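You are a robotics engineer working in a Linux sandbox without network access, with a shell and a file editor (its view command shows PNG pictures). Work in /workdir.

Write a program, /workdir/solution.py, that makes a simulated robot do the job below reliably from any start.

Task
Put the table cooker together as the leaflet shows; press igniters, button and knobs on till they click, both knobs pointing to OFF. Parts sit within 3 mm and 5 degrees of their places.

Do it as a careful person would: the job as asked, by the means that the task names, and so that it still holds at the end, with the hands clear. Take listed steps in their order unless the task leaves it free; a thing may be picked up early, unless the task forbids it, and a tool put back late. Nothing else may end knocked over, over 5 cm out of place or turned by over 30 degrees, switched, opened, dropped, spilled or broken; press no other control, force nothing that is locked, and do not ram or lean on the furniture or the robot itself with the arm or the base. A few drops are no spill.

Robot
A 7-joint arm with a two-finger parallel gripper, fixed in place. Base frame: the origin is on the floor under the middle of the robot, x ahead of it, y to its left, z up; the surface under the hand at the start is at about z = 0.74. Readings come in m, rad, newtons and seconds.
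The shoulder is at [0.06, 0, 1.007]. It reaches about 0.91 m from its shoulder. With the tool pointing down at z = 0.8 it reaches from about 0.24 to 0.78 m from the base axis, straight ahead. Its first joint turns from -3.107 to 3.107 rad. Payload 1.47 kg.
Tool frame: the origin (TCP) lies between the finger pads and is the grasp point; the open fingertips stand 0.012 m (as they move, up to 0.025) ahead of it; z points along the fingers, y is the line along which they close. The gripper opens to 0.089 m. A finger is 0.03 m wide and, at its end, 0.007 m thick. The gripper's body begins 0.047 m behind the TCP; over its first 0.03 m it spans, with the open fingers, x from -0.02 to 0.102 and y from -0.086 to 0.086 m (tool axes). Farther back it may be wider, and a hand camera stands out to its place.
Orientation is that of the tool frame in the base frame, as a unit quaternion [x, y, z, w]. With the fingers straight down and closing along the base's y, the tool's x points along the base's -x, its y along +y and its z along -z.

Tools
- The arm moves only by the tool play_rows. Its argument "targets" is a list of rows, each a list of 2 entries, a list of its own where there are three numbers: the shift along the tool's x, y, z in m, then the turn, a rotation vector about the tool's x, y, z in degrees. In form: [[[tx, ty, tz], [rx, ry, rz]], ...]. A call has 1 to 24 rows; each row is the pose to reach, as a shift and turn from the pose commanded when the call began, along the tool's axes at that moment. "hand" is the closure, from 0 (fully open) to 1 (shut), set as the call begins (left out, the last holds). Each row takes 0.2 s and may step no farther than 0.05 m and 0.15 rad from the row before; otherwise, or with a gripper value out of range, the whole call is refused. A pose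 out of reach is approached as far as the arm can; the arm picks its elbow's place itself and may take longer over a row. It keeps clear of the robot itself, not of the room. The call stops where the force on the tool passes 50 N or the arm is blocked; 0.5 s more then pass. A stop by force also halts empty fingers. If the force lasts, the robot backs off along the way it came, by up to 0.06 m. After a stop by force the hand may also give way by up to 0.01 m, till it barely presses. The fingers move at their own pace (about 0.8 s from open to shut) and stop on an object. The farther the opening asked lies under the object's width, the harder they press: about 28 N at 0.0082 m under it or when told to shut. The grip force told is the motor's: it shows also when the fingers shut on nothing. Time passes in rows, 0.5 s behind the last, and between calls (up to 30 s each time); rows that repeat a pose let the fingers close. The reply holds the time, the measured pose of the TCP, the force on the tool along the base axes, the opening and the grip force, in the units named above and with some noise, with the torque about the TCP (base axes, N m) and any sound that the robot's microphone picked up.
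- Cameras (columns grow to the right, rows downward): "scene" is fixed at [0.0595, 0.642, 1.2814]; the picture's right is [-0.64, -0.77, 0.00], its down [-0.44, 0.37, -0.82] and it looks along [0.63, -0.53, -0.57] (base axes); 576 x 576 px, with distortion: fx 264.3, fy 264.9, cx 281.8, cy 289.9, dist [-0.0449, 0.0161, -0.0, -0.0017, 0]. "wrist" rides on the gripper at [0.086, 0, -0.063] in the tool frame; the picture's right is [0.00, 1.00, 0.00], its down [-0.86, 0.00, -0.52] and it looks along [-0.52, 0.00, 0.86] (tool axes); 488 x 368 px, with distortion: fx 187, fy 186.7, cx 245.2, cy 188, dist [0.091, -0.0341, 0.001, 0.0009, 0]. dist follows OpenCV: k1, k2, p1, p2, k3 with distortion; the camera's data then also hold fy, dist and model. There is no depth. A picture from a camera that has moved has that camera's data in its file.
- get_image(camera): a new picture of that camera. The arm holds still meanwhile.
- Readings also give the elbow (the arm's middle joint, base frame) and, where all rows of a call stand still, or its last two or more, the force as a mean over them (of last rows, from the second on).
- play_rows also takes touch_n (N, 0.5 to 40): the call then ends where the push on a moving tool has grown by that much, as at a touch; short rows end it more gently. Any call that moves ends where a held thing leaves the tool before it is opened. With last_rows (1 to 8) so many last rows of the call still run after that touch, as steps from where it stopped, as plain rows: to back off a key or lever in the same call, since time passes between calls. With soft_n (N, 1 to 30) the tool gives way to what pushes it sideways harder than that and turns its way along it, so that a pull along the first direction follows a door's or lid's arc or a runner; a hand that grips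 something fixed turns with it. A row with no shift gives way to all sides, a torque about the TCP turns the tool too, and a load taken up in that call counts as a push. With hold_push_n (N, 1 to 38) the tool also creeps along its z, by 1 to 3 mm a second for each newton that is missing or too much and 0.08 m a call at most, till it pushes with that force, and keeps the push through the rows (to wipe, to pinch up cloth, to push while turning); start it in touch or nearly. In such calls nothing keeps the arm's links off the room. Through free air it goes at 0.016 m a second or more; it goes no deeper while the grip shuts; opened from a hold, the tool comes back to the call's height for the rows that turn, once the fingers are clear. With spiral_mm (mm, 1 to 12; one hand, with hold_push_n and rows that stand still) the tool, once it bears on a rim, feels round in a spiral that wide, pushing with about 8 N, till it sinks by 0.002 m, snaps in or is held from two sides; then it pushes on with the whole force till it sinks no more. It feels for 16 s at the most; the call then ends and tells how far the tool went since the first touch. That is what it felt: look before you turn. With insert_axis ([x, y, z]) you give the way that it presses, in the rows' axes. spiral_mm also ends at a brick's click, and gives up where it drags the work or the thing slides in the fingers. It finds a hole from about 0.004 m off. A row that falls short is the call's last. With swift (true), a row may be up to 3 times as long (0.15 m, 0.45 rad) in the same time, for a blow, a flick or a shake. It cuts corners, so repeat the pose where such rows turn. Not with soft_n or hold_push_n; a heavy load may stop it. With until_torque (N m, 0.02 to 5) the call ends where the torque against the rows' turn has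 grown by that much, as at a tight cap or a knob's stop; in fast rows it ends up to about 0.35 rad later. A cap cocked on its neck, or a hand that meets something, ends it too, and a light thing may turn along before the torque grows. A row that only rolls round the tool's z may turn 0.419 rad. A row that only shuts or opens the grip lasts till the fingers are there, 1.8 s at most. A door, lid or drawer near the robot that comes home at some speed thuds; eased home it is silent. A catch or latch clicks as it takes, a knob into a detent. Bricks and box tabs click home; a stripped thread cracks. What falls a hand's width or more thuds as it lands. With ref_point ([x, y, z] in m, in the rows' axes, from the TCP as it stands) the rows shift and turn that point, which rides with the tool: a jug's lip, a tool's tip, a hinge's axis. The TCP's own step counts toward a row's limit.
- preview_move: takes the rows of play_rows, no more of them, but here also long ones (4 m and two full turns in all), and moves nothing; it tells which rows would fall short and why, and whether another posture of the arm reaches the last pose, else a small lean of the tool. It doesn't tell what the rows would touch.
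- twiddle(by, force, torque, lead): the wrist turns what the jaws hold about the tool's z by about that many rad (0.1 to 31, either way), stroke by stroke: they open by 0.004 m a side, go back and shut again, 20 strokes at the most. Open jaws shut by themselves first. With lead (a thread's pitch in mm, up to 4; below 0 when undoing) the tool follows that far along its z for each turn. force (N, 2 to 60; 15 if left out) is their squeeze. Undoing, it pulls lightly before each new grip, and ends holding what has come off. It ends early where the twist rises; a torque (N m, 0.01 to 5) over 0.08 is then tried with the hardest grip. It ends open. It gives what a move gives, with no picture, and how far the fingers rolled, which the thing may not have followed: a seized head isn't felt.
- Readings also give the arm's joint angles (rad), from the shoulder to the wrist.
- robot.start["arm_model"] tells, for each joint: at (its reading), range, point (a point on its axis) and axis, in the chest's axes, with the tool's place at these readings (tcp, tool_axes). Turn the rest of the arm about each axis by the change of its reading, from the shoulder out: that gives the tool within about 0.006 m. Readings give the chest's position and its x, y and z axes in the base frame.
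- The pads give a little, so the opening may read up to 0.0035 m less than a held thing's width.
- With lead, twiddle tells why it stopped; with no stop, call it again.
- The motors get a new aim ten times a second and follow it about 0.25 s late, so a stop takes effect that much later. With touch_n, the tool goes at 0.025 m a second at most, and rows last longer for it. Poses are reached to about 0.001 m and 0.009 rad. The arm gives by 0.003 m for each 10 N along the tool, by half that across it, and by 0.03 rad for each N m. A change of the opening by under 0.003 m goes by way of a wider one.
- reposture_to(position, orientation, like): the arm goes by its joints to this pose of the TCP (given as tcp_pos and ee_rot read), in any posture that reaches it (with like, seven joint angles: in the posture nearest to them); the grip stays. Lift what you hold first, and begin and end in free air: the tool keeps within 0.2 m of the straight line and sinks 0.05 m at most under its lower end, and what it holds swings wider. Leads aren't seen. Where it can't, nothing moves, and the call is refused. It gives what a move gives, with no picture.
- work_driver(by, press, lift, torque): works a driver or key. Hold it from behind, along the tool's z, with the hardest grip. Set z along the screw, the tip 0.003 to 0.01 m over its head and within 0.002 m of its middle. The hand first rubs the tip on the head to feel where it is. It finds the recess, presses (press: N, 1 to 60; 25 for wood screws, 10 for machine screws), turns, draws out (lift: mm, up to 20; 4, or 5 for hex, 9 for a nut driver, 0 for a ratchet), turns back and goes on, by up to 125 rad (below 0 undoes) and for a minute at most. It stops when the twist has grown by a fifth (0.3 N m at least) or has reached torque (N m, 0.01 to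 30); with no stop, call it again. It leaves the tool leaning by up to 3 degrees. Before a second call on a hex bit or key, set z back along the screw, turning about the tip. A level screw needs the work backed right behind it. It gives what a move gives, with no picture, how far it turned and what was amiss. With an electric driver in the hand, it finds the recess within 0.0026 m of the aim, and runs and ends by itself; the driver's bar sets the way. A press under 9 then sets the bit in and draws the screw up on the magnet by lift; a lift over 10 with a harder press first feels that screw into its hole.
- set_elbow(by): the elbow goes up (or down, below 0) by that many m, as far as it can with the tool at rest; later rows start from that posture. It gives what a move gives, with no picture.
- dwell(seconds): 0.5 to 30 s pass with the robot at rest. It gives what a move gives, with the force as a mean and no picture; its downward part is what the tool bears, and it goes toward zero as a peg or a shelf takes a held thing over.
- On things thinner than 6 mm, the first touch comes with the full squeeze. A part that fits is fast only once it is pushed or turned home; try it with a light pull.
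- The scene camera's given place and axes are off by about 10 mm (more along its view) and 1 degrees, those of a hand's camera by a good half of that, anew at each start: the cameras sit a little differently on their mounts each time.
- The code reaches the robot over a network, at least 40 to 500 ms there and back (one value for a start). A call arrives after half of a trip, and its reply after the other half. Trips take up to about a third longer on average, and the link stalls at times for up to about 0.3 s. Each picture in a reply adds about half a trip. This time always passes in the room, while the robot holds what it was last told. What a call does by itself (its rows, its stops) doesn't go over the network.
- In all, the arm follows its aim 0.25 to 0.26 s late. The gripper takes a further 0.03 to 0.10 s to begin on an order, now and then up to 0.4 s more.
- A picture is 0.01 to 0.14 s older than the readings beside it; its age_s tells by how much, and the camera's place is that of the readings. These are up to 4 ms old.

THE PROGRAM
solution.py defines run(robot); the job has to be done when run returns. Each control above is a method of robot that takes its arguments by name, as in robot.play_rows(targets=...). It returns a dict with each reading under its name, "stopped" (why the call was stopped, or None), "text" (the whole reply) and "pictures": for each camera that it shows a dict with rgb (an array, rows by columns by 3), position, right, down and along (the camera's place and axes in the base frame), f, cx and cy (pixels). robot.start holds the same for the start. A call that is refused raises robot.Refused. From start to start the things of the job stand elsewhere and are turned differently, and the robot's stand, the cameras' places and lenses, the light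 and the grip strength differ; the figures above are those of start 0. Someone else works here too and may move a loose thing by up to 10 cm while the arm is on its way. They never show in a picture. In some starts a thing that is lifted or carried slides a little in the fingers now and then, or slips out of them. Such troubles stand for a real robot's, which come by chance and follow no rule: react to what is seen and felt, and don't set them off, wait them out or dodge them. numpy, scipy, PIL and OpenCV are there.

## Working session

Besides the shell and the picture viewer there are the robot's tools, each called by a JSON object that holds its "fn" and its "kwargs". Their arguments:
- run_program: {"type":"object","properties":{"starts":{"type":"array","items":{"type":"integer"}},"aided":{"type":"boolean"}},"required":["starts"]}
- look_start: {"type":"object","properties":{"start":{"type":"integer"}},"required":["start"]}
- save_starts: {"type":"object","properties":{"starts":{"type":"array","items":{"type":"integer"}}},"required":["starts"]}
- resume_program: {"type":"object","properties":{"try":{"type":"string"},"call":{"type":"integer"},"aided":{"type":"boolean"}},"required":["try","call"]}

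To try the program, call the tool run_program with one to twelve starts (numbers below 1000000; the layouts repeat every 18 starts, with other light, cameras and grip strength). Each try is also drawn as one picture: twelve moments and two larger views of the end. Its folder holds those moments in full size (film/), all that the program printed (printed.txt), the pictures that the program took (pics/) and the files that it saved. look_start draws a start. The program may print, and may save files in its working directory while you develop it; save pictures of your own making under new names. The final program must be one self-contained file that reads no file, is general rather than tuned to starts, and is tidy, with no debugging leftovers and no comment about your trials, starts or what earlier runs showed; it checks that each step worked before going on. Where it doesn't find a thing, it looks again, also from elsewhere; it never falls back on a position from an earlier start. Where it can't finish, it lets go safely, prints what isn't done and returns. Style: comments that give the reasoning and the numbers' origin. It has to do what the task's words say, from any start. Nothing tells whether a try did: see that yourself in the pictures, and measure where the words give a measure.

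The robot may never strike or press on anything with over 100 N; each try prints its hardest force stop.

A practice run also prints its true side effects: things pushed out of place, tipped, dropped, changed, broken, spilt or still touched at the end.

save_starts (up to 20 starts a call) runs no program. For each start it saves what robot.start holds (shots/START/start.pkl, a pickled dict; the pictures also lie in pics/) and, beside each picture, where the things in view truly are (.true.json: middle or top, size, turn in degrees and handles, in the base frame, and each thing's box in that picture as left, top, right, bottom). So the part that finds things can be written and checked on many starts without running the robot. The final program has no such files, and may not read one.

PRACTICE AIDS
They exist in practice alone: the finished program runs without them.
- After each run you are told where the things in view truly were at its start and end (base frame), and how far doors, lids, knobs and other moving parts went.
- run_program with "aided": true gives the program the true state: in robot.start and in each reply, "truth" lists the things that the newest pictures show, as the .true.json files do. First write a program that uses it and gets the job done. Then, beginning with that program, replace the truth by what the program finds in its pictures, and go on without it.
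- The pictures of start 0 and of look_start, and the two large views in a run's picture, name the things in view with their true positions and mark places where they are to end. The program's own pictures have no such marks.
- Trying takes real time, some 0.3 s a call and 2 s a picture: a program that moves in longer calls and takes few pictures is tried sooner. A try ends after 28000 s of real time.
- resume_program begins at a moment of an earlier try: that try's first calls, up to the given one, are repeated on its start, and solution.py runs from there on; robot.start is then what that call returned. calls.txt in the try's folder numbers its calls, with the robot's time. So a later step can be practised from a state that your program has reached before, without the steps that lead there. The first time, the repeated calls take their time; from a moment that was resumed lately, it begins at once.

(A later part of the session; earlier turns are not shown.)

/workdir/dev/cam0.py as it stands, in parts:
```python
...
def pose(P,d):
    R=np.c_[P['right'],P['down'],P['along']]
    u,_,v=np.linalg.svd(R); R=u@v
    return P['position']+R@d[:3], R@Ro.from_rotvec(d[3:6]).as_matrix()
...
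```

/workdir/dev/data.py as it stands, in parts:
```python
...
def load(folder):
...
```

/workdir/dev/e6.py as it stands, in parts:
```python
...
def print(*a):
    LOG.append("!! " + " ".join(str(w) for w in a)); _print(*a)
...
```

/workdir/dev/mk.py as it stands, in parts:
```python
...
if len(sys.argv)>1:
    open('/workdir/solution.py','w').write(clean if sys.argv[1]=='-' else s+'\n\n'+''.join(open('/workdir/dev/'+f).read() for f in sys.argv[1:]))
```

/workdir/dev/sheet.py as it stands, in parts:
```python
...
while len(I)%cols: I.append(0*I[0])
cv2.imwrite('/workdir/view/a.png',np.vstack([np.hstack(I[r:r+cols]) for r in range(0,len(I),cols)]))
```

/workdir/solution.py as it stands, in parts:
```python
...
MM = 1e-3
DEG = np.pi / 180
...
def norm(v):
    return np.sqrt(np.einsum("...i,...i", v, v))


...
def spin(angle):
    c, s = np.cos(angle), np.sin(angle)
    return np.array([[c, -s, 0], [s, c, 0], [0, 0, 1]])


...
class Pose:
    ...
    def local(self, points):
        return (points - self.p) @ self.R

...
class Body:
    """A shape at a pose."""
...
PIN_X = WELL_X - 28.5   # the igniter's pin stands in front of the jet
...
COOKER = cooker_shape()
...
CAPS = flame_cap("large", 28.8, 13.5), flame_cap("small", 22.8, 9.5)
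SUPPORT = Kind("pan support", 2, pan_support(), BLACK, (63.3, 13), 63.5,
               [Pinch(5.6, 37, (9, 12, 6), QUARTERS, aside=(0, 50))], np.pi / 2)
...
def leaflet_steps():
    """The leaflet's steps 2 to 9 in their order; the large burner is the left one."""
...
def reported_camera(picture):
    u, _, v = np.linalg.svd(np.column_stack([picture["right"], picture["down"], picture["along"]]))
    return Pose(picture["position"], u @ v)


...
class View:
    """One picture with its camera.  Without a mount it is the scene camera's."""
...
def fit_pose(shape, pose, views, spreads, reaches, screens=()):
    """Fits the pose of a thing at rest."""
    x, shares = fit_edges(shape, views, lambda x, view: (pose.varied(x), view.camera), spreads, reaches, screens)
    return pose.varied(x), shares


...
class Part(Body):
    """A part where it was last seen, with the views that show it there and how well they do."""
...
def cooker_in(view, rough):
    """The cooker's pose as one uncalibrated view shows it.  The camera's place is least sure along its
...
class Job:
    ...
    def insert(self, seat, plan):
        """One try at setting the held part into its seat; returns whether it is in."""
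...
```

```bash
cd /workdir; cat runs/039_start206/pics/002_wrist.json | head -c 600; echo; cat > /tmp/ig.py <<'E'
import cv2,json,glob,numpy as np,sys
sys.path.insert(0,'/workdir')
from solution import *
ends={'038_start233':(0.275,-0.368,-135),'039_start165':(0.333,0.381,-45),'039_start166':(0.555,0.084,-90),'039_start167':(0.553,0.143,-88),'039_start169':(0.368,0.416,-45),
'039_start196':(0.333,0.452,-45),'039_start198':(0.555,0.184,-90),'039_start205':(0.416,0.464,-45),'039_start206':(0.455,0.134,-90),'039_start207':(0.504,0.134,-90)}
I=[]
for run,(x,y,a) in ends.items():
    C=Pose([x,y,0.8],spin((a+90)*DEG))@Pose([-0.007,0,0])
    for side in (1,-1):
        P=C(np.array([PIN_X,side*85,-3])*MM); near=[]
        for f in sorted(glob.glob(f'/workdir/runs/{run}/pics/*_wrist.json')):
            c=json.load(open(f)); c=c.get('camera',c) if isinstance(c.get('camera'),dict) else c
            cam=reported_camera(c); L=cam.local(P)
            if norm(L)<0.2 and abs(L[0]/L[2])<0.12 and abs(L[1]/L[2])<0.4: near.append((f,L,c))
        f,L,c=near[1]
        fx=c.get('f',c.get('fx')); u,v=int(c['cx']+fx*L[0]/L[2]),int(c['cy']+fx*L[1]/L[2])
        im=cv2.imread(f[:-4]+'png')[v-55:v+55,u-55:u+55]; im=cv2.resize((255*(im/255.)**0.75).astype('u1'),(250,250),interpolation=cv2.INTER_CUBIC)
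        cv2.putText(im,run[-3:]+(' L ' if side>0 else ' R ')+f.split('/')[-1][:3],(5,20),0,0.6,(0,255,255),2); I.append(im)
cv2.imwrite('/workdir/view/a.png',np.vstack([np.hstack(I[r:r+5]) for r in range(0,20,5)]))
E
python3 /tmp/ig.py
python3 - <<'E'
import ast,re,tokenize,collections
s=open('/workdir/solution.py').read(); t=ast.parse(s)
names=collections.Counter(re.findall(r'[A-Za-z_]\w*',re.sub(r'#.*','',s)))
defs={n.name for n in ast.walk(t) if isinstance(n,(ast.FunctionDef,ast.ClassDef))}|{n.id for n in ast.walk(t) if isinstance(n,ast.Name) and isinstance(n.ctx,ast.Store)}|{n.attr for n in ast.walk(t) if isinstance(n,ast.Attribute) and isinstance(n.ctx,ast.Store)}
print('used once:',[d for d in defs if names[d]<2])
for f in ast.walk(t):
    if isinstance(f,ast.FunctionDef):
        st={n.id for n in ast.walk(f) if isinstance(n,ast.Name) and isinstance(n.ctx,ast.Store)}|{a.arg for a in f.args.args}
        ld={n.id for n in ast.walk(f) if isinstance(n,ast.Name) and isinstance(n.ctx,ast.Load)}
        if st-ld-{'_','self'}: print('unused in',f.name,st-ld-{'_','self'})
for tok in tokenize.generate_tokens(open('/workdir/solution.py').readline):
    if tok.type in (tokenize.COMMENT,tokenize.STRING) and re.search(r'\b(trial|tries|runs?|starts?|layout|earlier|debug|todo|practice)\b',tok.string,re.I): print(tok.start[0],[l.strip()[:110] for l in tok.string.splitlines() if re.search(r'\b(trial|tries|runs?|starts?|layout|earlier|debug|todo|practice)\b',l,re.I)])
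E
```

```text
{"position": [0.354, 0.1471, 1.0236], "right": [0.1827, 0.9831, -0.0033], "down": [0.8422, -0.1548, 0.5164], "along": [0.5072, -0.0972, -0.8563], "f": 187.0, "cx": 245.2, "cy": 188.0, "fy": 186.7, "dist": [0.091, -0.0341, 0.001, 0.0009, 0], "model": "radial", "age_s": 0.127}
used once: ['__matmul__', '__call__']
124 ['"""The stretch of t over which start + t * step lies between low and high."""']
664 ['x starts at 0 and is held there by the spreads (its standard deviations).  The edges are searched anew']
792 ['mirrored posture, where its joints soon run against their ends."""']
934 ['"""Rows on the line from start to goal, turning the way round that keeps the last joint (at roll to']
1027 ['"""Two sightings that run well into each other can\'t both be true."""']
1561 ['"""Likely parts of these kinds on the area\'s grid, the best first.  None of them run into each other.']
1728 ['"""The camera is best kept off the robot\'s side, where the last joint runs out, and the arm well']
```

View /workdir/view/a.png

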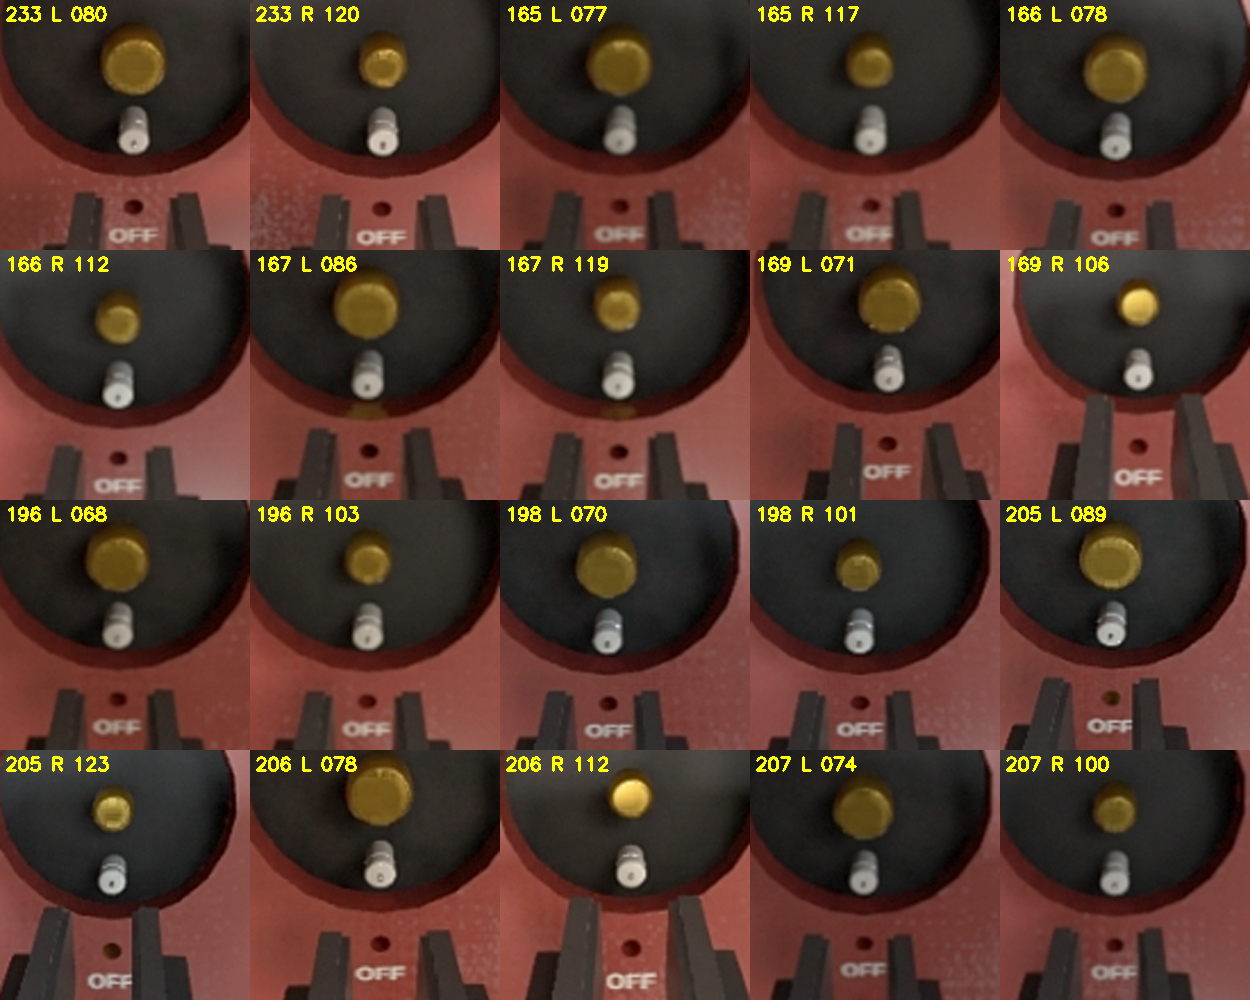

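{"fn": "run_program", "kwargs": {"starts": [235,236,240,245,210,211,212,213,215]}}

```text
start 235: the program ran to its end; ended at 681 s after 468 calls; force stops 0; side effects: none; picture: runs/040_start235/film.png
truly, at the start (base frame, m): table cooker middle [0.455, 0.034, 0.774], turned -90.0 degrees; drip ring middle [0.54, 0.399, 0.754], turned -90.0 degrees; large burner body middle [0.505, 0.282, 0.761], turned 83.0 degrees; large flame crown middle [0.671, 0.39, 0.746], turned -124.0 degrees; large flame cap middle [0.417, 0.264, 0.754], turned -90.0 degrees; pan support middle [0.338, 0.464, 0.765], turned -22.0 degrees; drip ring middle [0.622, -0.334, 0.754], turned -125.0 degrees; small burner body middle [0.689, -0.217, 0.753], turned 68.0 degrees; small flame crown middle [0.466, -0.209, 0.754], turned 35.0 degrees; small flame cap middle [0.497, -0.387, 0.754], turned -56.0 degrees; pan support middle [0.328, -0.405, 0.765], turned -82.0 degrees; igniter middle [0.257, 0.171, 0.75], turned -17.0 degrees; gas knob middle [0.264, 0.218, 0.757], turned -130.0 degrees; igniter middle [0.243, -0.182, 0.75], turned 13.0 degrees; gas knob middle [0.282, -0.091, 0.751], turned -115.0 degrees; spark button middle [0.298, 0.078, 0.747], turned -173.0 degrees
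truly, at the end (base frame, m): table cooker middle [0.455, 0.034, 0.774], turned -90.0 degrees; drip ring middle [0.47, 0.119, 0.795], turned -118.0 degrees; large burner body middle [0.47, 0.12, 0.799], turned 60.0 degrees; large flame crown middle [0.47, 0.12, 0.814], turned -139.0 degrees; large flame cap middle [0.469, 0.12, 0.82], turned -120.0 degrees; pan support middle [0.469, -0.05, 0.813], turned 1.0 degrees; drip ring middle [0.469, -0.051, 0.795], turned -111.0 degrees; small burner body middle [0.469, -0.051, 0.799], turned 136.0 degrees; small flame crown middle [0.469, -0.051, 0.814], turned 66.0 degrees; small flame cap middle [0.469, -0.051, 0.82], turned -70.0 degrees; pan support middle [0.468, 0.12, 0.813], turned 0.0 degrees; igniter middle [0.441, 0.119, 0.797], turned -62.0 degrees; gas knob middle [0.365, 0.119, 0.811], turned -90.0 degrees; igniter middle [0.441, -0.051, 0.797], turned 57.0 degrees; gas knob middle [0.366, -0.051, 0.811], turned -90.0 degrees; spark button middle [0.366, 0.034, 0.808], turned -171.0 degrees
small flame cap: it slipped out of the fingers
small flame cap: the small flame cap was no longer where it had been seen
right pan support: it slipped out of the fingers
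The cooker is assembled.

start 236: the program ran to its end; ended at 612 s after 397 calls; force stops 0; side effects: none; picture: runs/040_start236/film.png
truly, at the start (base frame, m): table cooker middle [0.455, 0.134, 0.774], turned -90.0 degrees; drip ring middle [0.565, 0.591, 0.753], turned 148.0 degrees; large burner body middle [0.52, 0.439, 0.761], turned 94.0 degrees; large flame crown middle [0.722, 0.377, 0.746], turned -92.0 degrees; large flame cap middle [0.444, 0.397, 0.754], turned -36.0 degrees; pan support middle [0.333, 0.553, 0.769], turned 21.0 degrees; drip ring middle [0.596, -0.221, 0.754], turned -127.0 degrees; small burner body middle [0.379, -0.081, 0.761], turned 158.0 degrees; small flame crown middle [0.286, 0.212, 0.746], turned 95.0 degrees; small flame cap middle [0.286, -0.023, 0.746], turned 126.0 degrees; pan support middle [0.405, -0.267, 0.769], turned 71.0 degrees; igniter middle [0.378, 0.386, 0.758], turned 86.0 degrees; gas knob middle [0.248, 0.405, 0.751], turned 81.0 degrees; igniter middle [0.408, -0.145, 0.758], turned -113.0 degrees; gas knob middle [0.271, 0.085, 0.751], turned -160.0 degrees; spark button middle [0.484, -0.119, 0.755], turned 100.0 degrees
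truly, at the end (base frame, m): table cooker middle [0.455, 0.134, 0.774], turned -90.0 degrees; drip ring middle [0.469, 0.218, 0.795], turned 88.0 degrees; large burner body middle [0.47, 0.219, 0.799], turned 78.0 degrees; large flame crown middle [0.469, 0.219, 0.814], turned -2.0 degrees; large flame cap middle [0.469, 0.219, 0.82], turned -52.0 degrees; pan support middle [0.47, 0.219, 0.813], turned 0.0 degrees; drip ring middle [0.47, 0.048, 0.795], turned -98.0 degrees; small burner body middle [0.47, 0.05, 0.799], turned 172.0 degrees; small flame crown middle [0.47, 0.049, 0.814], turned 79.0 degrees; small flame cap middle [0.47, 0.049, 0.82], turned 66.0 degrees; pan support middle [0.47, 0.049, 0.813], turned 90.0 degrees; gas knob middle [0.366, 0.049, 0.811], turned -90.0 degrees; igniter middle [0.441, 0.049, 0.797], turned -83.0 degrees; gas knob middle [0.366, 0.219, 0.811], turned -90.0 degrees; spark button middle [0.366, 0.134, 0.808], turned 144.0 degrees; table cooker leaflet middle [0.74, 0.095, 0.873], turned -87.0 degrees
The cooker is assembled.

start 240: the program ran to its end; ended at 778 s after 413 calls; force stops 0; side effects: none; picture: runs/040_start240/film.png
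truly, at the start (base frame, m): table cooker middle [0.455, -0.166, 0.774], turned -90.0 degrees; drip ring middle [0.54, 0.199, 0.754], turned -90.0 degrees; large burner body middle [0.579, 0.038, 0.761], turned -87.0 degrees; large flame crown middle [0.72, 0.194, 0.746], turned -51.0 degrees; large flame cap middle [0.263, 0.069, 0.752], turned -162.0 degrees; pan support middle [0.354, 0.24, 0.769], turned 10.0 degrees; drip ring middle [0.531, -0.571, 0.754], turned 113.0 degrees; small burner body middle [0.751, -0.406, 0.753], turned -150.0 degrees; small flame crown middle [0.286, -0.27, 0.746], turned -98.0 degrees; small flame cap middle [0.272, -0.191, 0.746], turned 53.0 degrees; pan support middle [0.36, -0.531, 0.769], turned -78.0 degrees; igniter middle [0.507, 0.292, 0.745], turned -175.0 degrees; gas knob middle [0.405, 0.098, 0.759], turned -45.0 degrees; igniter middle [0.385, -0.371, 0.758], turned -7.0 degrees; gas knob middle [0.469, -0.375, 0.759], turned 151.0 degrees; spark button middle [0.409, -0.407, 0.755], turned 109.0 degrees
truly, at the end (base frame, m): table cooker middle [0.454, -0.166, 0.774], turned -90.0 degrees; drip ring middle [0.47, -0.081, 0.795], turned -120.0 degrees; large burner body middle [0.47, -0.08, 0.799], turned -102.0 degrees; large flame crown middle [0.469, -0.08, 0.814], turned -81.0 degrees; large flame cap middle [0.47, -0.08, 0.82], turned 167.0 degrees; pan support middle [0.47, -0.079, 0.813], turned 0.0 degrees; drip ring middle [0.47, -0.251, 0.795], turned -141.0 degrees; small burner body middle [0.469, -0.25, 0.799], turned -153.0 degrees; small flame crown middle [0.468, -0.25, 0.814], turned -110.0 degrees; small flame cap middle [0.468, -0.25, 0.82], turned 66.0 degrees; pan support middle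 [0.469, -0.25, 0.813], turned 0.0 degrees; igniter middle [0.441, -0.251, 0.797], turned -67.0 degrees; gas knob middle [0.365, -0.081, 0.811], turned -90.0 degrees; gas knob middle [0.365, -0.251, 0.811], turned -90.0 degrees; spark button middle [0.365, -0.166, 0.808], turned 125.0 degrees; yellow prep board middle [0.445, -0.481, 0.747], turned -90.0 degrees
small burner body: the small burner body was no longer where it had been seen
The cooker is assembled.

start 245: the program ran to its end; ended at 653 s after 414 calls; force stops 0; side effects: none; picture: runs/040_start245/film.png
truly, at the start (base frame, m): table cooker middle [0.505, 0.234, 0.774], turned -90.0 degrees; drip ring middle [0.626, 0.605, 0.754], turned 124.0 degrees; large burner body middle [0.648, 0.482, 0.761], turned -106.0 degrees; large flame crown middle [0.553, 0.464, 0.754], turned -90.0 degrees; large flame cap middle [0.467, 0.464, 0.754], turned -90.0 degrees; pan support middle [0.401, 0.7, 0.765], turned 162.0 degrees; drip ring middle [0.675, -0.166, 0.754], turned -26.0 degrees; small burner body middle [0.598, -0.041, 0.761], turned 13.0 degrees; small flame crown middle [0.329, 0.196, 0.746], turned -167.0 degrees; small flame cap middle [0.54, -0.034, 0.754], turned 97.0 degrees; pan support middle [0.441, -0.15, 0.769], turned 177.0 degrees; igniter middle [0.525, 0.69, 0.745], turned -5.0 degrees; gas knob middle [0.322, 0.357, 0.751], turned -78.0 degrees; gas knob middle [0.333, -0.188, 0.759], turned -120.0 degrees; spark button middle [0.343, 0.275, 0.747], turned 118.0 degrees; yellow prep board middle [0.494, -0.093, 0.747], turned -90.0 degrees
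truly, at the end (base frame, m): table cooker middle [0.505, 0.234, 0.774], turned -90.0 degrees; drip ring middle [0.519, 0.32, 0.795], turned 140.0 degrees; large burner body middle [0.52, 0.32, 0.799], turned -121.0 degrees; large flame crown middle [0.52, 0.32, 0.814], turned -105.0 degrees; large flame cap middle [0.521, 0.319, 0.82], turned -105.0 degrees; pan support middle [0.52, 0.32, 0.813], turned 90.0 degrees; drip ring middle [0.521, 0.149, 0.795], turned 4.0 degrees; small burner body middle [0.52, 0.149, 0.799], turned 28.0 degrees; small flame crown middle [0.52, 0.149, 0.814], turned 178.0 degrees; small flame cap middle [0.52, 0.15, 0.82], turned 112.0 degrees; pan support middle [0.521, 0.15, 0.813], turned -180.0 degrees; gas knob middle [0.416, 0.319, 0.811], turned -90.0 degrees; igniter middle [0.491, 0.319, 0.797], turned -94.0 degrees; gas knob middle [0.416, 0.149, 0.811], turned -90.0 degrees; spark button middle [0.416, 0.234, 0.808], turned 148.0 degrees; table cooker leaflet middle [0.795, 0.21, 0.873], turned -92.0 degrees
The cooker is assembled.

start 210: the program ran to its end; ended at 549 s after 396 calls; force stops 0; side effects: none; picture: runs/040_start210/film.png
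truly, at the start (base frame, m): table cooker middle [0.505, 0.134, 0.774], turned -90.0 degrees; drip ring middle [0.621, 0.585, 0.754], turned 154.0 degrees; large burner body middle [0.729, 0.442, 0.753], turned -178.0 degrees; large flame crown middle [0.502, 0.543, 0.754], turned -87.0 degrees; large flame cap middle [0.467, 0.364, 0.754], turned -90.0 degrees; pan support middle [0.379, 0.496, 0.769], turned 14.0 degrees; drip ring middle [0.574, -0.318, 0.753], turned 167.0 degrees; small burner body middle [0.607, -0.07, 0.761], turned -90.0 degrees; small flame crown middle [0.317, -0.183, 0.753], turned 111.0 degrees; small flame cap middle [0.404, -0.179, 0.754], turned -57.0 degrees; pan support middle [0.4, -0.316, 0.765], turned -23.0 degrees; igniter middle [0.605, 0.43, 0.758], turned -3.0 degrees; gas knob middle [0.344, 0.366, 0.759], turned -108.0 degrees; igniter middle [0.315, 0.098, 0.75], turned 118.0 degrees; gas knob middle [0.761, -0.134, 0.751], turned -42.0 degrees; spark button middle [0.347, 0.204, 0.747], turned -120.0 degrees
truly, at the end (base frame, m): table cooker middle [0.505, 0.134, 0.774], turned -90.0 degrees; drip ring middle [0.521, 0.218, 0.795], turned 138.0 degrees; large burner body middle [0.52, 0.219, 0.799], turned 151.0 degrees; large flame crown middle [0.521, 0.219, 0.814], turned -103.0 degrees; large flame cap middle [0.522, 0.22, 0.82], turned -105.0 degrees; pan support middle [0.52, 0.219, 0.813], turned 0.0 degrees; drip ring middle [0.52, 0.049, 0.795], turned -147.0 degrees; small burner body middle [0.52, 0.049, 0.799], turned -45.0 degrees; small flame crown middle [0.519, 0.048, 0.814], turned 112.0 degrees; small flame cap middle [0.519, 0.047, 0.82], turned -26.0 degrees; pan support middle [0.519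, 0.049, 0.813], turned 0.0 degrees; gas knob middle [0.416, 0.219, 0.811], turned -90.0 degrees; igniter middle [0.491, 0.219, 0.797], turned 103.0 degrees; gas knob middle [0.416, 0.049, 0.811], turned -90.0 degrees; spark button middle [0.416, 0.134, 0.808], turned -130.0 degrees; table cooker leaflet middle [0.792, 0.133, 0.873], turned -88.0 degrees
spark button: the fingers closed to 0 mm instead of 20 mm
The cooker is assembled.

start 211: the program ran to its end; ended at 672 s after 418 calls; force stops 0; side effects: none; picture: runs/040_start211/film.png
truly, at the start (base frame, m): table cooker middle [0.505, 0.234, 0.774], turned -90.0 degrees; drip ring middle [0.644, 0.639, 0.754], turned -51.0 degrees; large burner body middle [0.659, 0.499, 0.761], turned 154.0 degrees; large flame crown middle [0.553, 0.464, 0.754], turned -90.0 degrees; large flame cap middle [0.467, 0.464, 0.754], turned -90.0 degrees; pan support middle [0.387, 0.632, 0.769], turned 151.0 degrees; drip ring middle [0.661, -0.2, 0.752], turned -131.0 degrees; small burner body middle [0.632, -0.078, 0.761], turned -89.0 degrees; small flame crown middle [0.76, -0.056, 0.746], turned -140.0 degrees; small flame cap middle [0.325, 0.078, 0.746], turned -37.0 degrees; pan support middle [0.427, -0.153, 0.769], turned -94.0 degrees; igniter middle [0.384, 0.488, 0.758], turned -34.0 degrees; gas knob middle [0.307, 0.359, 0.751], turned -179.0 degrees; igniter middle [0.314, -0.19, 0.75], turned 178.0 degrees; gas knob middle [0.348, 0.188, 0.751], turned 66.0 degrees; spark button middle [0.328, 0.238, 0.747], turned -74.0 degrees
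truly, at the end (base frame, m): table cooker middle [0.505, 0.234, 0.774], turned -90.0 degrees; drip ring middle [0.52, 0.32, 0.795], turned -47.0 degrees; large burner body middle [0.52, 0.32, 0.799], turned 137.0 degrees; large flame crown middle [0.52, 0.319, 0.814], turned -105.0 degrees; large flame cap middle [0.52, 0.319, 0.82], turned -105.0 degrees; pan support middle [0.519, 0.319, 0.813], turned 89.0 degrees; drip ring middle [0.519, 0.148, 0.795], turned -85.0 degrees; small burner body middle [0.52, 0.15, 0.799], turned -60.0 degrees; small flame crown middle [0.521, 0.149, 0.814], turned -80.0 degrees; small flame cap middle [0.521, 0.149, 0.82], turned 24.0 degrees; pan support middle [0.521, 0.149, 0.813], turned -90.0 degrees; igniter middle [0.491, 0.319, 0.797], turned -94.0 degrees; gas knob middle [0.416, 0.149, 0.811], turned -90.0 degrees; gas knob middle [0.416, 0.319, 0.811], turned -90.0 degrees; spark button middle [0.416, 0.234, 0.808], turned -74.0 degrees; table cooker leaflet middle [0.802, 0.224, 0.873], turned -88.0 degrees
small flame crown: there is no clear way for the arm
The cooker is assembled.

start 212: the program ran to its end; ended at 801 s after 527 calls; force stops 0; side effects: none; picture: runs/040_start212/film.png
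truly, at the start (base frame, m): table cooker middle [0.455, 0.134, 0.774], turned -90.0 degrees; drip ring middle [0.54, 0.499, 0.754], turned -90.0 degrees; large burner body middle [0.683, 0.392, 0.753], turned -27.0 degrees; large flame crown middle [0.663, 0.516, 0.746], turned 71.0 degrees; large flame cap middle [0.49, 0.363, 0.754], turned -25.0 degrees; pan support middle [0.31, 0.582, 0.765], turned -153.0 degrees; drip ring middle [0.62, -0.28, 0.753], turned 95.0 degrees; small burner body middle [0.689, -0.171, 0.753], turned -105.0 degrees; small flame crown middle [0.369, -0.173, 0.754], turned 36.0 degrees; small flame cap middle [0.57, -0.122, 0.754], turned 28.0 degrees; pan support middle [0.392, -0.297, 0.769], turned -83.0 degrees; gas knob middle [0.571, 0.39, 0.759], turned 64.0 degrees; gas knob middle [0.275, -0.041, 0.756], turned -12.0 degrees; spark button middle [0.325, -0.089, 0.755], turned 14.0 degrees; yellow prep board middle [0.445, -0.181, 0.747], turned -90.0 degrees; table cooker leaflet middle [0.754, 0.114, 0.873], turned -85.0 degrees
truly, at the end (base frame, m): table cooker middle [0.455, 0.134, 0.774], turned -90.0 degrees; drip ring middle [0.469, 0.219, 0.795], turned -132.0 degrees; large burner body middle [0.47, 0.219, 0.799], turned -28.0 degrees; large flame crown middle [0.47, 0.219, 0.814], turned -15.0 degrees; large flame cap middle [0.469, 0.218, 0.82], turned -68.0 degrees; pan support middle [0.47, 0.22, 0.813], turned 90.0 degrees; drip ring middle [0.47, 0.048, 0.795], turned 93.0 degrees; small flame crown middle [0.471, 0.049, 0.814], turned 108.0 degrees; small flame cap middle [0.471, 0.049, 0.82], turned 53.0 degrees; pan support middle [0.47, 0.049, 0.813], turned 0.0 degrees; gas knob middle [0.366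, 0.219, 0.811], turned -90.0 degrees; igniter middle [0.441, 0.049, 0.797], turned 159.0 degrees; gas knob middle [0.366, 0.049, 0.811], turned -90.0 degrees; spark button middle [0.366, 0.134, 0.808], turned 58.0 degrees; table cooker leaflet middle [0.754, 0.114, 0.873], turned -85.0 degrees; yellow prep board middle [0.445, -0.181, 0.747], turned -90.0 degrees
No loose igniter is known; looking over the table again.
left drip ring: it slipped out of the fingers
right drip ring: it slipped out of the fingers
No loose drip ring is known; looking over the table again.
small flame crown: the fingers closed to 0 mm instead of 44 mm
large flame cap: it slipped out of the fingers
No loose small flame cap is known; looking over the table again.
left pan support: it slipped out of the fingers
The cooker is assembled.

start 213: the program ran to its end; ended at 647 s after 421 calls; force stops 0; side effects: none; picture: runs/040_start213/film.png
truly, at the start (base frame, m): table cooker middle [0.455, 0.034, 0.774], turned -90.0 degrees; drip ring middle [0.58, 0.467, 0.754], turned 168.0 degrees; large burner body middle [0.504, 0.259, 0.761], turned 146.0 degrees; large flame crown middle [0.72, 0.31, 0.746], turned -104.0 degrees; large flame cap middle [0.417, 0.264, 0.754], turned -90.0 degrees; pan support middle [0.335, 0.407, 0.769], turned -169.0 degrees; drip ring middle [0.558, -0.423, 0.753], turned 129.0 degrees; small burner body middle [0.593, -0.228, 0.761], turned -14.0 degrees; small flame crown middle [0.712, -0.287, 0.746], turned -50.0 degrees; small flame cap middle [0.421, -0.214, 0.754], turned -91.0 degrees; pan support middle [0.388, -0.352, 0.769], turned 4.0 degrees; igniter middle [0.246, 0.294, 0.75], turned -70.0 degrees; gas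 knob middle [0.257, 0.081, 0.751], turned 15.0 degrees; igniter middle [0.31, -0.029, 0.75], turned -173.0 degrees; gas knob middle [0.322, -0.181, 0.759], turned -42.0 degrees; spark button middle [0.285, 0.022, 0.747], turned 72.0 degrees
truly, at the end (base frame, m): table cooker middle [0.455, 0.034, 0.774], turned -90.0 degrees; drip ring middle [0.47, 0.119, 0.795], turned 154.0 degrees; large burner body middle [0.47, 0.119, 0.799], turned 130.0 degrees; large flame crown middle [0.471, 0.118, 0.814], turned -120.0 degrees; large flame cap middle [0.47, 0.118, 0.82], turned -136.0 degrees; pan support middle [0.471, 0.119, 0.813], turned 90.0 degrees; drip ring middle [0.47, -0.052, 0.795], turned 156.0 degrees; small burner body middle [0.469, -0.051, 0.799], turned 15.0 degrees; small flame crown middle [0.469, -0.052, 0.814], turned 84.0 degrees; small flame cap middle [0.47, -0.052, 0.82], turned -62.0 degrees; pan support middle [0.47, -0.052, 0.813], turned 90.0 degrees; igniter middle [0.441, -0.051, 0.797], turned -160.0 degrees; gas knob middle [0.366, 0.119, 0.811], turned -91.0 degrees; gas knob middle [0.365, -0.051, 0.811], turned -90.0 degrees; spark button middle [0.366, 0.034, 0.808], turned 71.0 degrees; table cooker leaflet middle [0.742, -0.02, 0.873], turned -90.0 degrees
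The cooker is assembled.

start 215: the program ran to its end; ended at 630 s after 435 calls; force stops 0; side effects: none; picture: runs/040_start215/film.png
truly, at the start (base frame, m): table cooker middle [0.275, -0.368, 0.774], turned -135.0 degrees; drip ring middle [0.593, -0.171, 0.754], turned -135.0 degrees; large burner body middle [0.528, -0.296, 0.761], turned -135.0 degrees; large flame crown middle [0.692, -0.309, 0.746], turned 81.0 degrees; large flame cap middle [0.302, -0.066, 0.751], turned 120.0 degrees; pan support middle [0.459, 0.039, 0.765], turned 164.0 degrees; drip ring middle [0.102, -0.724, 0.754], turned 151.0 degrees; small burner body middle [0.078, -0.595, 0.761], turned -112.0 degrees; small flame crown middle [0.173, -0.588, 0.754], turned 12.0 degrees; small flame cap middle [-0.001, -0.365, 0.747], turned -41.0 degrees; pan support middle [-0.075, -0.584, 0.769], turned 148.0 degrees; gas knob middle [0.506, -0.241, 0.759], turned 58.0 degrees; gas knob middle [0.069, -0.344, 0.751], turned -24.0 degrees; spark button middle [0.144, -0.255, 0.747], turned 21.0 degrees; green prep board middle [0.491, -0.139, 0.747], turned -135.0 degrees; table cooker leaflet middle [0.481, -0.574, 0.873], turned -136.0 degrees
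truly, at the end (base frame, m): table cooker middle [0.275, -0.368, 0.774], turned -135.0 degrees; drip ring middle [0.346, -0.319, 0.795], turned -165.0 degrees; large burner body middle [0.345, -0.318, 0.799], turned -150.0 degrees; large flame crown middle [0.346, -0.319, 0.814], turned 66.0 degrees; large flame cap middle [0.346, -0.32, 0.82], turned 112.0 degrees; pan support middle [0.346, -0.319, 0.813], turned 45.0 degrees; drip ring middle [0.226, -0.439, 0.795], turned -149.0 degrees; small flame crown middle [0.226, -0.439, 0.814], turned 29.0 degrees; small flame cap middle [0.226, -0.439, 0.82], turned 124.0 degrees; pan support middle [0.225, -0.439, 0.813], turned -135.0 degrees; igniter middle [0.325, -0.298, 0.797], turned 77.0 degrees; gas knob middle [0.152, -0.365, 0.811], turned -135.0 degrees; igniter middle [0.205, -0.419, 0.797], turned -9.0 degrees; gas knob middle [0.272, -0.245, 0.811], turned -135.0 degrees; spark button middle [0.212, -0.305, 0.808], turned 21.0 degrees; table cooker leaflet middle [0.481, -0.574, 0.873], turned -136.0 degrees
small flame cap: the gas knob was no longer where it had been seen
left pan support: it slipped out of the fingers
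The cooker is assembled.
```

```bash
cd /workdir; cat > /tmp/cap.py <<'E'
import cv2,json,glob,numpy as np,sys
sys.path.insert(0,'/workdir')
from solution import *
ends={'037_start220':(0.555,0.084,-90),'039_start207':(0.504,0.134,-90),'040_start235':(0.455,0.034,-90),'040_start236':(0.455,0.134,-90),'040_start240':(0.454,-0.166,-90),'040_start245':(0.505,0.234,-90),
'040_start210':(0.505,0.134,-90),'040_start211':(0.505,0.234,-90),'040_start212':(0.455,0.134,-90),'040_start213':(0.455,0.034,-90),'040_start215':(0.275,-0.368,-135)}
seats=leaflet_steps(); I=[]
for run,(x,y,a) in ends.items():
    C=Pose([x,y,0.8],spin((a+90)*DEG))@Pose([-0.007,0,0])
    F=sorted(glob.glob(f'/workdir/runs/{run}/pics/*_wrist.json'))[-6:]; out={}
    for k,f in enumerate(F):
        c=json.load(open(f)); c['rgb']=cv2.imread(f[:-4]+'png')[...,::-1].copy(); v=View(c)
        P=cooker_in(v,C); parts=[Part(s.kind,P@s.pose) for s in seats]
        P,sh=fit_pose(COOKER,P,[v],[0.003]*3+[0.01]*3,(2,1.5,1),parts); parts=[Part(s.kind,P@s.pose) for s in seats]
        for s,p in zip(seats,parts):
            if s.kind in CAPS+(SUPPORT,) and (s.pose.p[1]>0)==(k<3):
                q,h=fit_pose(s.kind.shape,p.pose,[v],[0.003,0.003,1e-5,1e-5,1e-5,0.05 if s.kind.period else 1e-5],(3,2,1.5,1),[o for o in parts if o is not p]+[Body(COOKER,P)])
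                out.setdefault(s.name,[]).append(p.pose.local(q.p)[:2]/MM)
    print(run[-3:],{n:round(float(norm(np.median(o,0))),1) for n,o in out.items()},flush=True)
    if '220' not in run:
        im=cv2.imread(F[4][:-4]+'png'); im=cv2.resize((255*(im/255.)**0.8).astype('u1'),(366,276),interpolation=cv2.INTER_AREA); cv2.putText(im,run[-3:],(5,20),0,0.6,(255,0,255),2); I.append(im)
I+=[0*I[0]]*2
cv2.imwrite('/workdir/view/a.png',np.vstack([np.hstack(I[r:r+4]) for r in range(0,12,4)]))
E
export OMP_NUM_THREADS=1 OPENBLAS_NUM_THREADS=1; timeout 550 python3 /tmp/cap.py
```

```text
220 {'large flame cap': 1.4, 'left pan support': 0.6, 'small flame cap': 0.7, 'right pan support': 1.1}
207 {'large flame cap': 0.7, 'left pan support': 0.4, 'small flame cap': 0.6, 'right pan support': 0.9}
235 {'large flame cap': 0.4, 'left pan support': 1.1, 'small flame cap': 0.8, 'right pan support': 0.4}
236 {'large flame cap': 0.4, 'left pan support': 0.5, 'small flame cap': 1.3, 'right pan support': 0.6}
240 {'large flame cap': 0.9, 'left pan support': 1.2, 'small flame cap': 1.2, 'right pan support': 1.0}
245 {'large flame cap': 0.6, 'left pan support': 1.1, 'small flame cap': 0.9, 'right pan support': 1.0}
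210 {'large flame cap': 1.9, 'left pan support': 0.8, 'small flame cap': 2.1, 'right pan support': 0.1}
211 {'large flame cap': 0.4, 'left pan support': 0.6, 'small flame cap': 1.6, 'right pan support': 1.1}
212 {'large flame cap': 0.4, 'left pan support': 0.9, 'small flame cap': 1.3, 'right pan support': 0.7}
213 {'large flame cap': 0.8, 'left pan support': 1.0, 'small flame cap': 1.5, 'right pan support': 1.4}
215 {'large flame cap': 1.1, 'left pan support': 0.6, 'small flame cap': 0.8, 'right pan support': 0.2}
```

View /workdir/view/a.png

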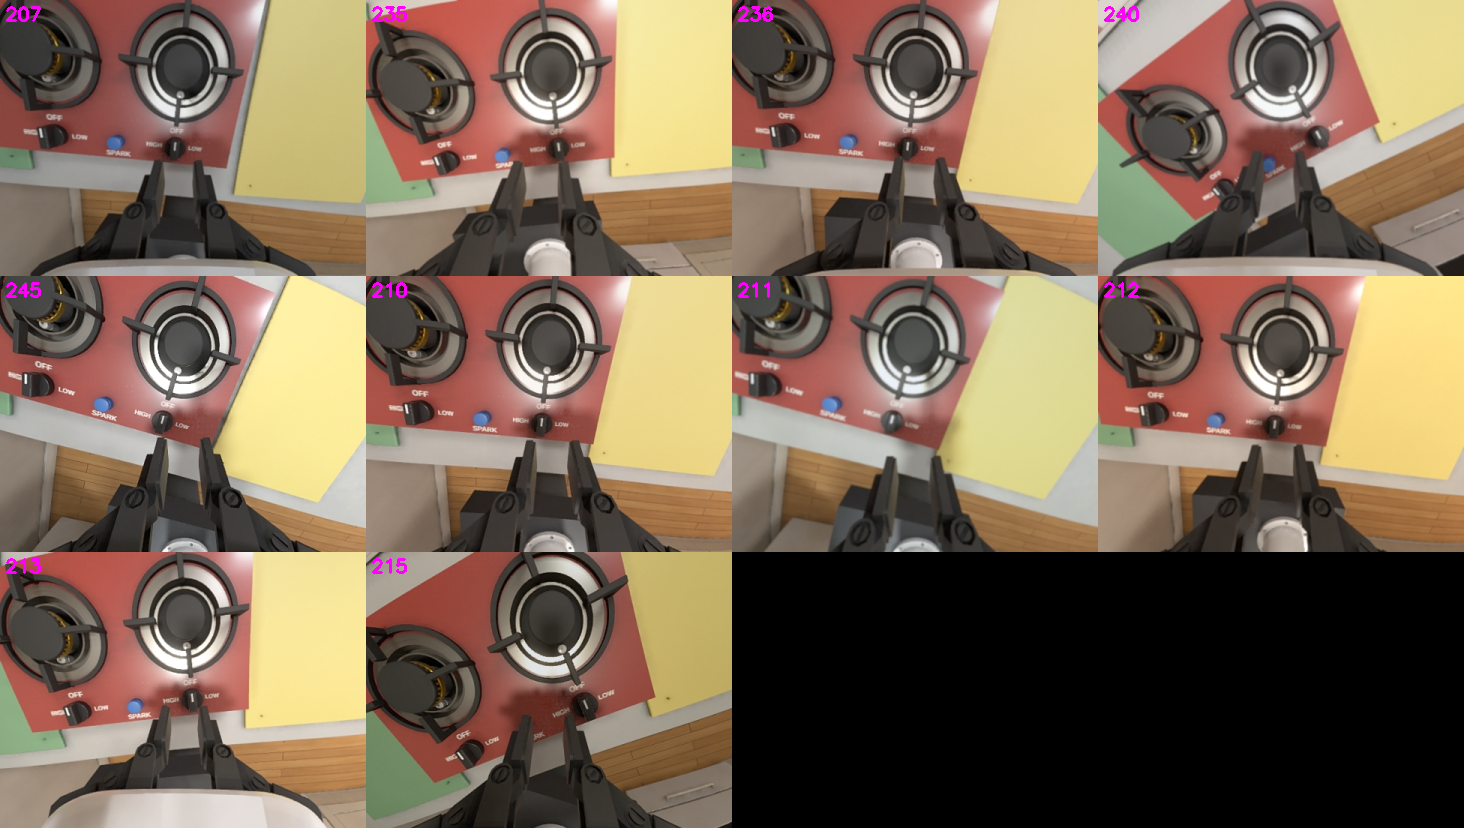

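```bash
cd /workdir; md5sum solution.py runs/037_start216/solution.py runs/040_start215/solution.py; rm -rf __pycache__
```

```text
9a3d5ff8347d83e18bfcfcc49c9b82aa  solution.py
9a3d5ff8347d83e18bfcfcc49c9b82aa  runs/037_start216/solution.py
9a3d5ff8347d83e18bfcfcc49c9b82aa  runs/040_start215/solution.py
```

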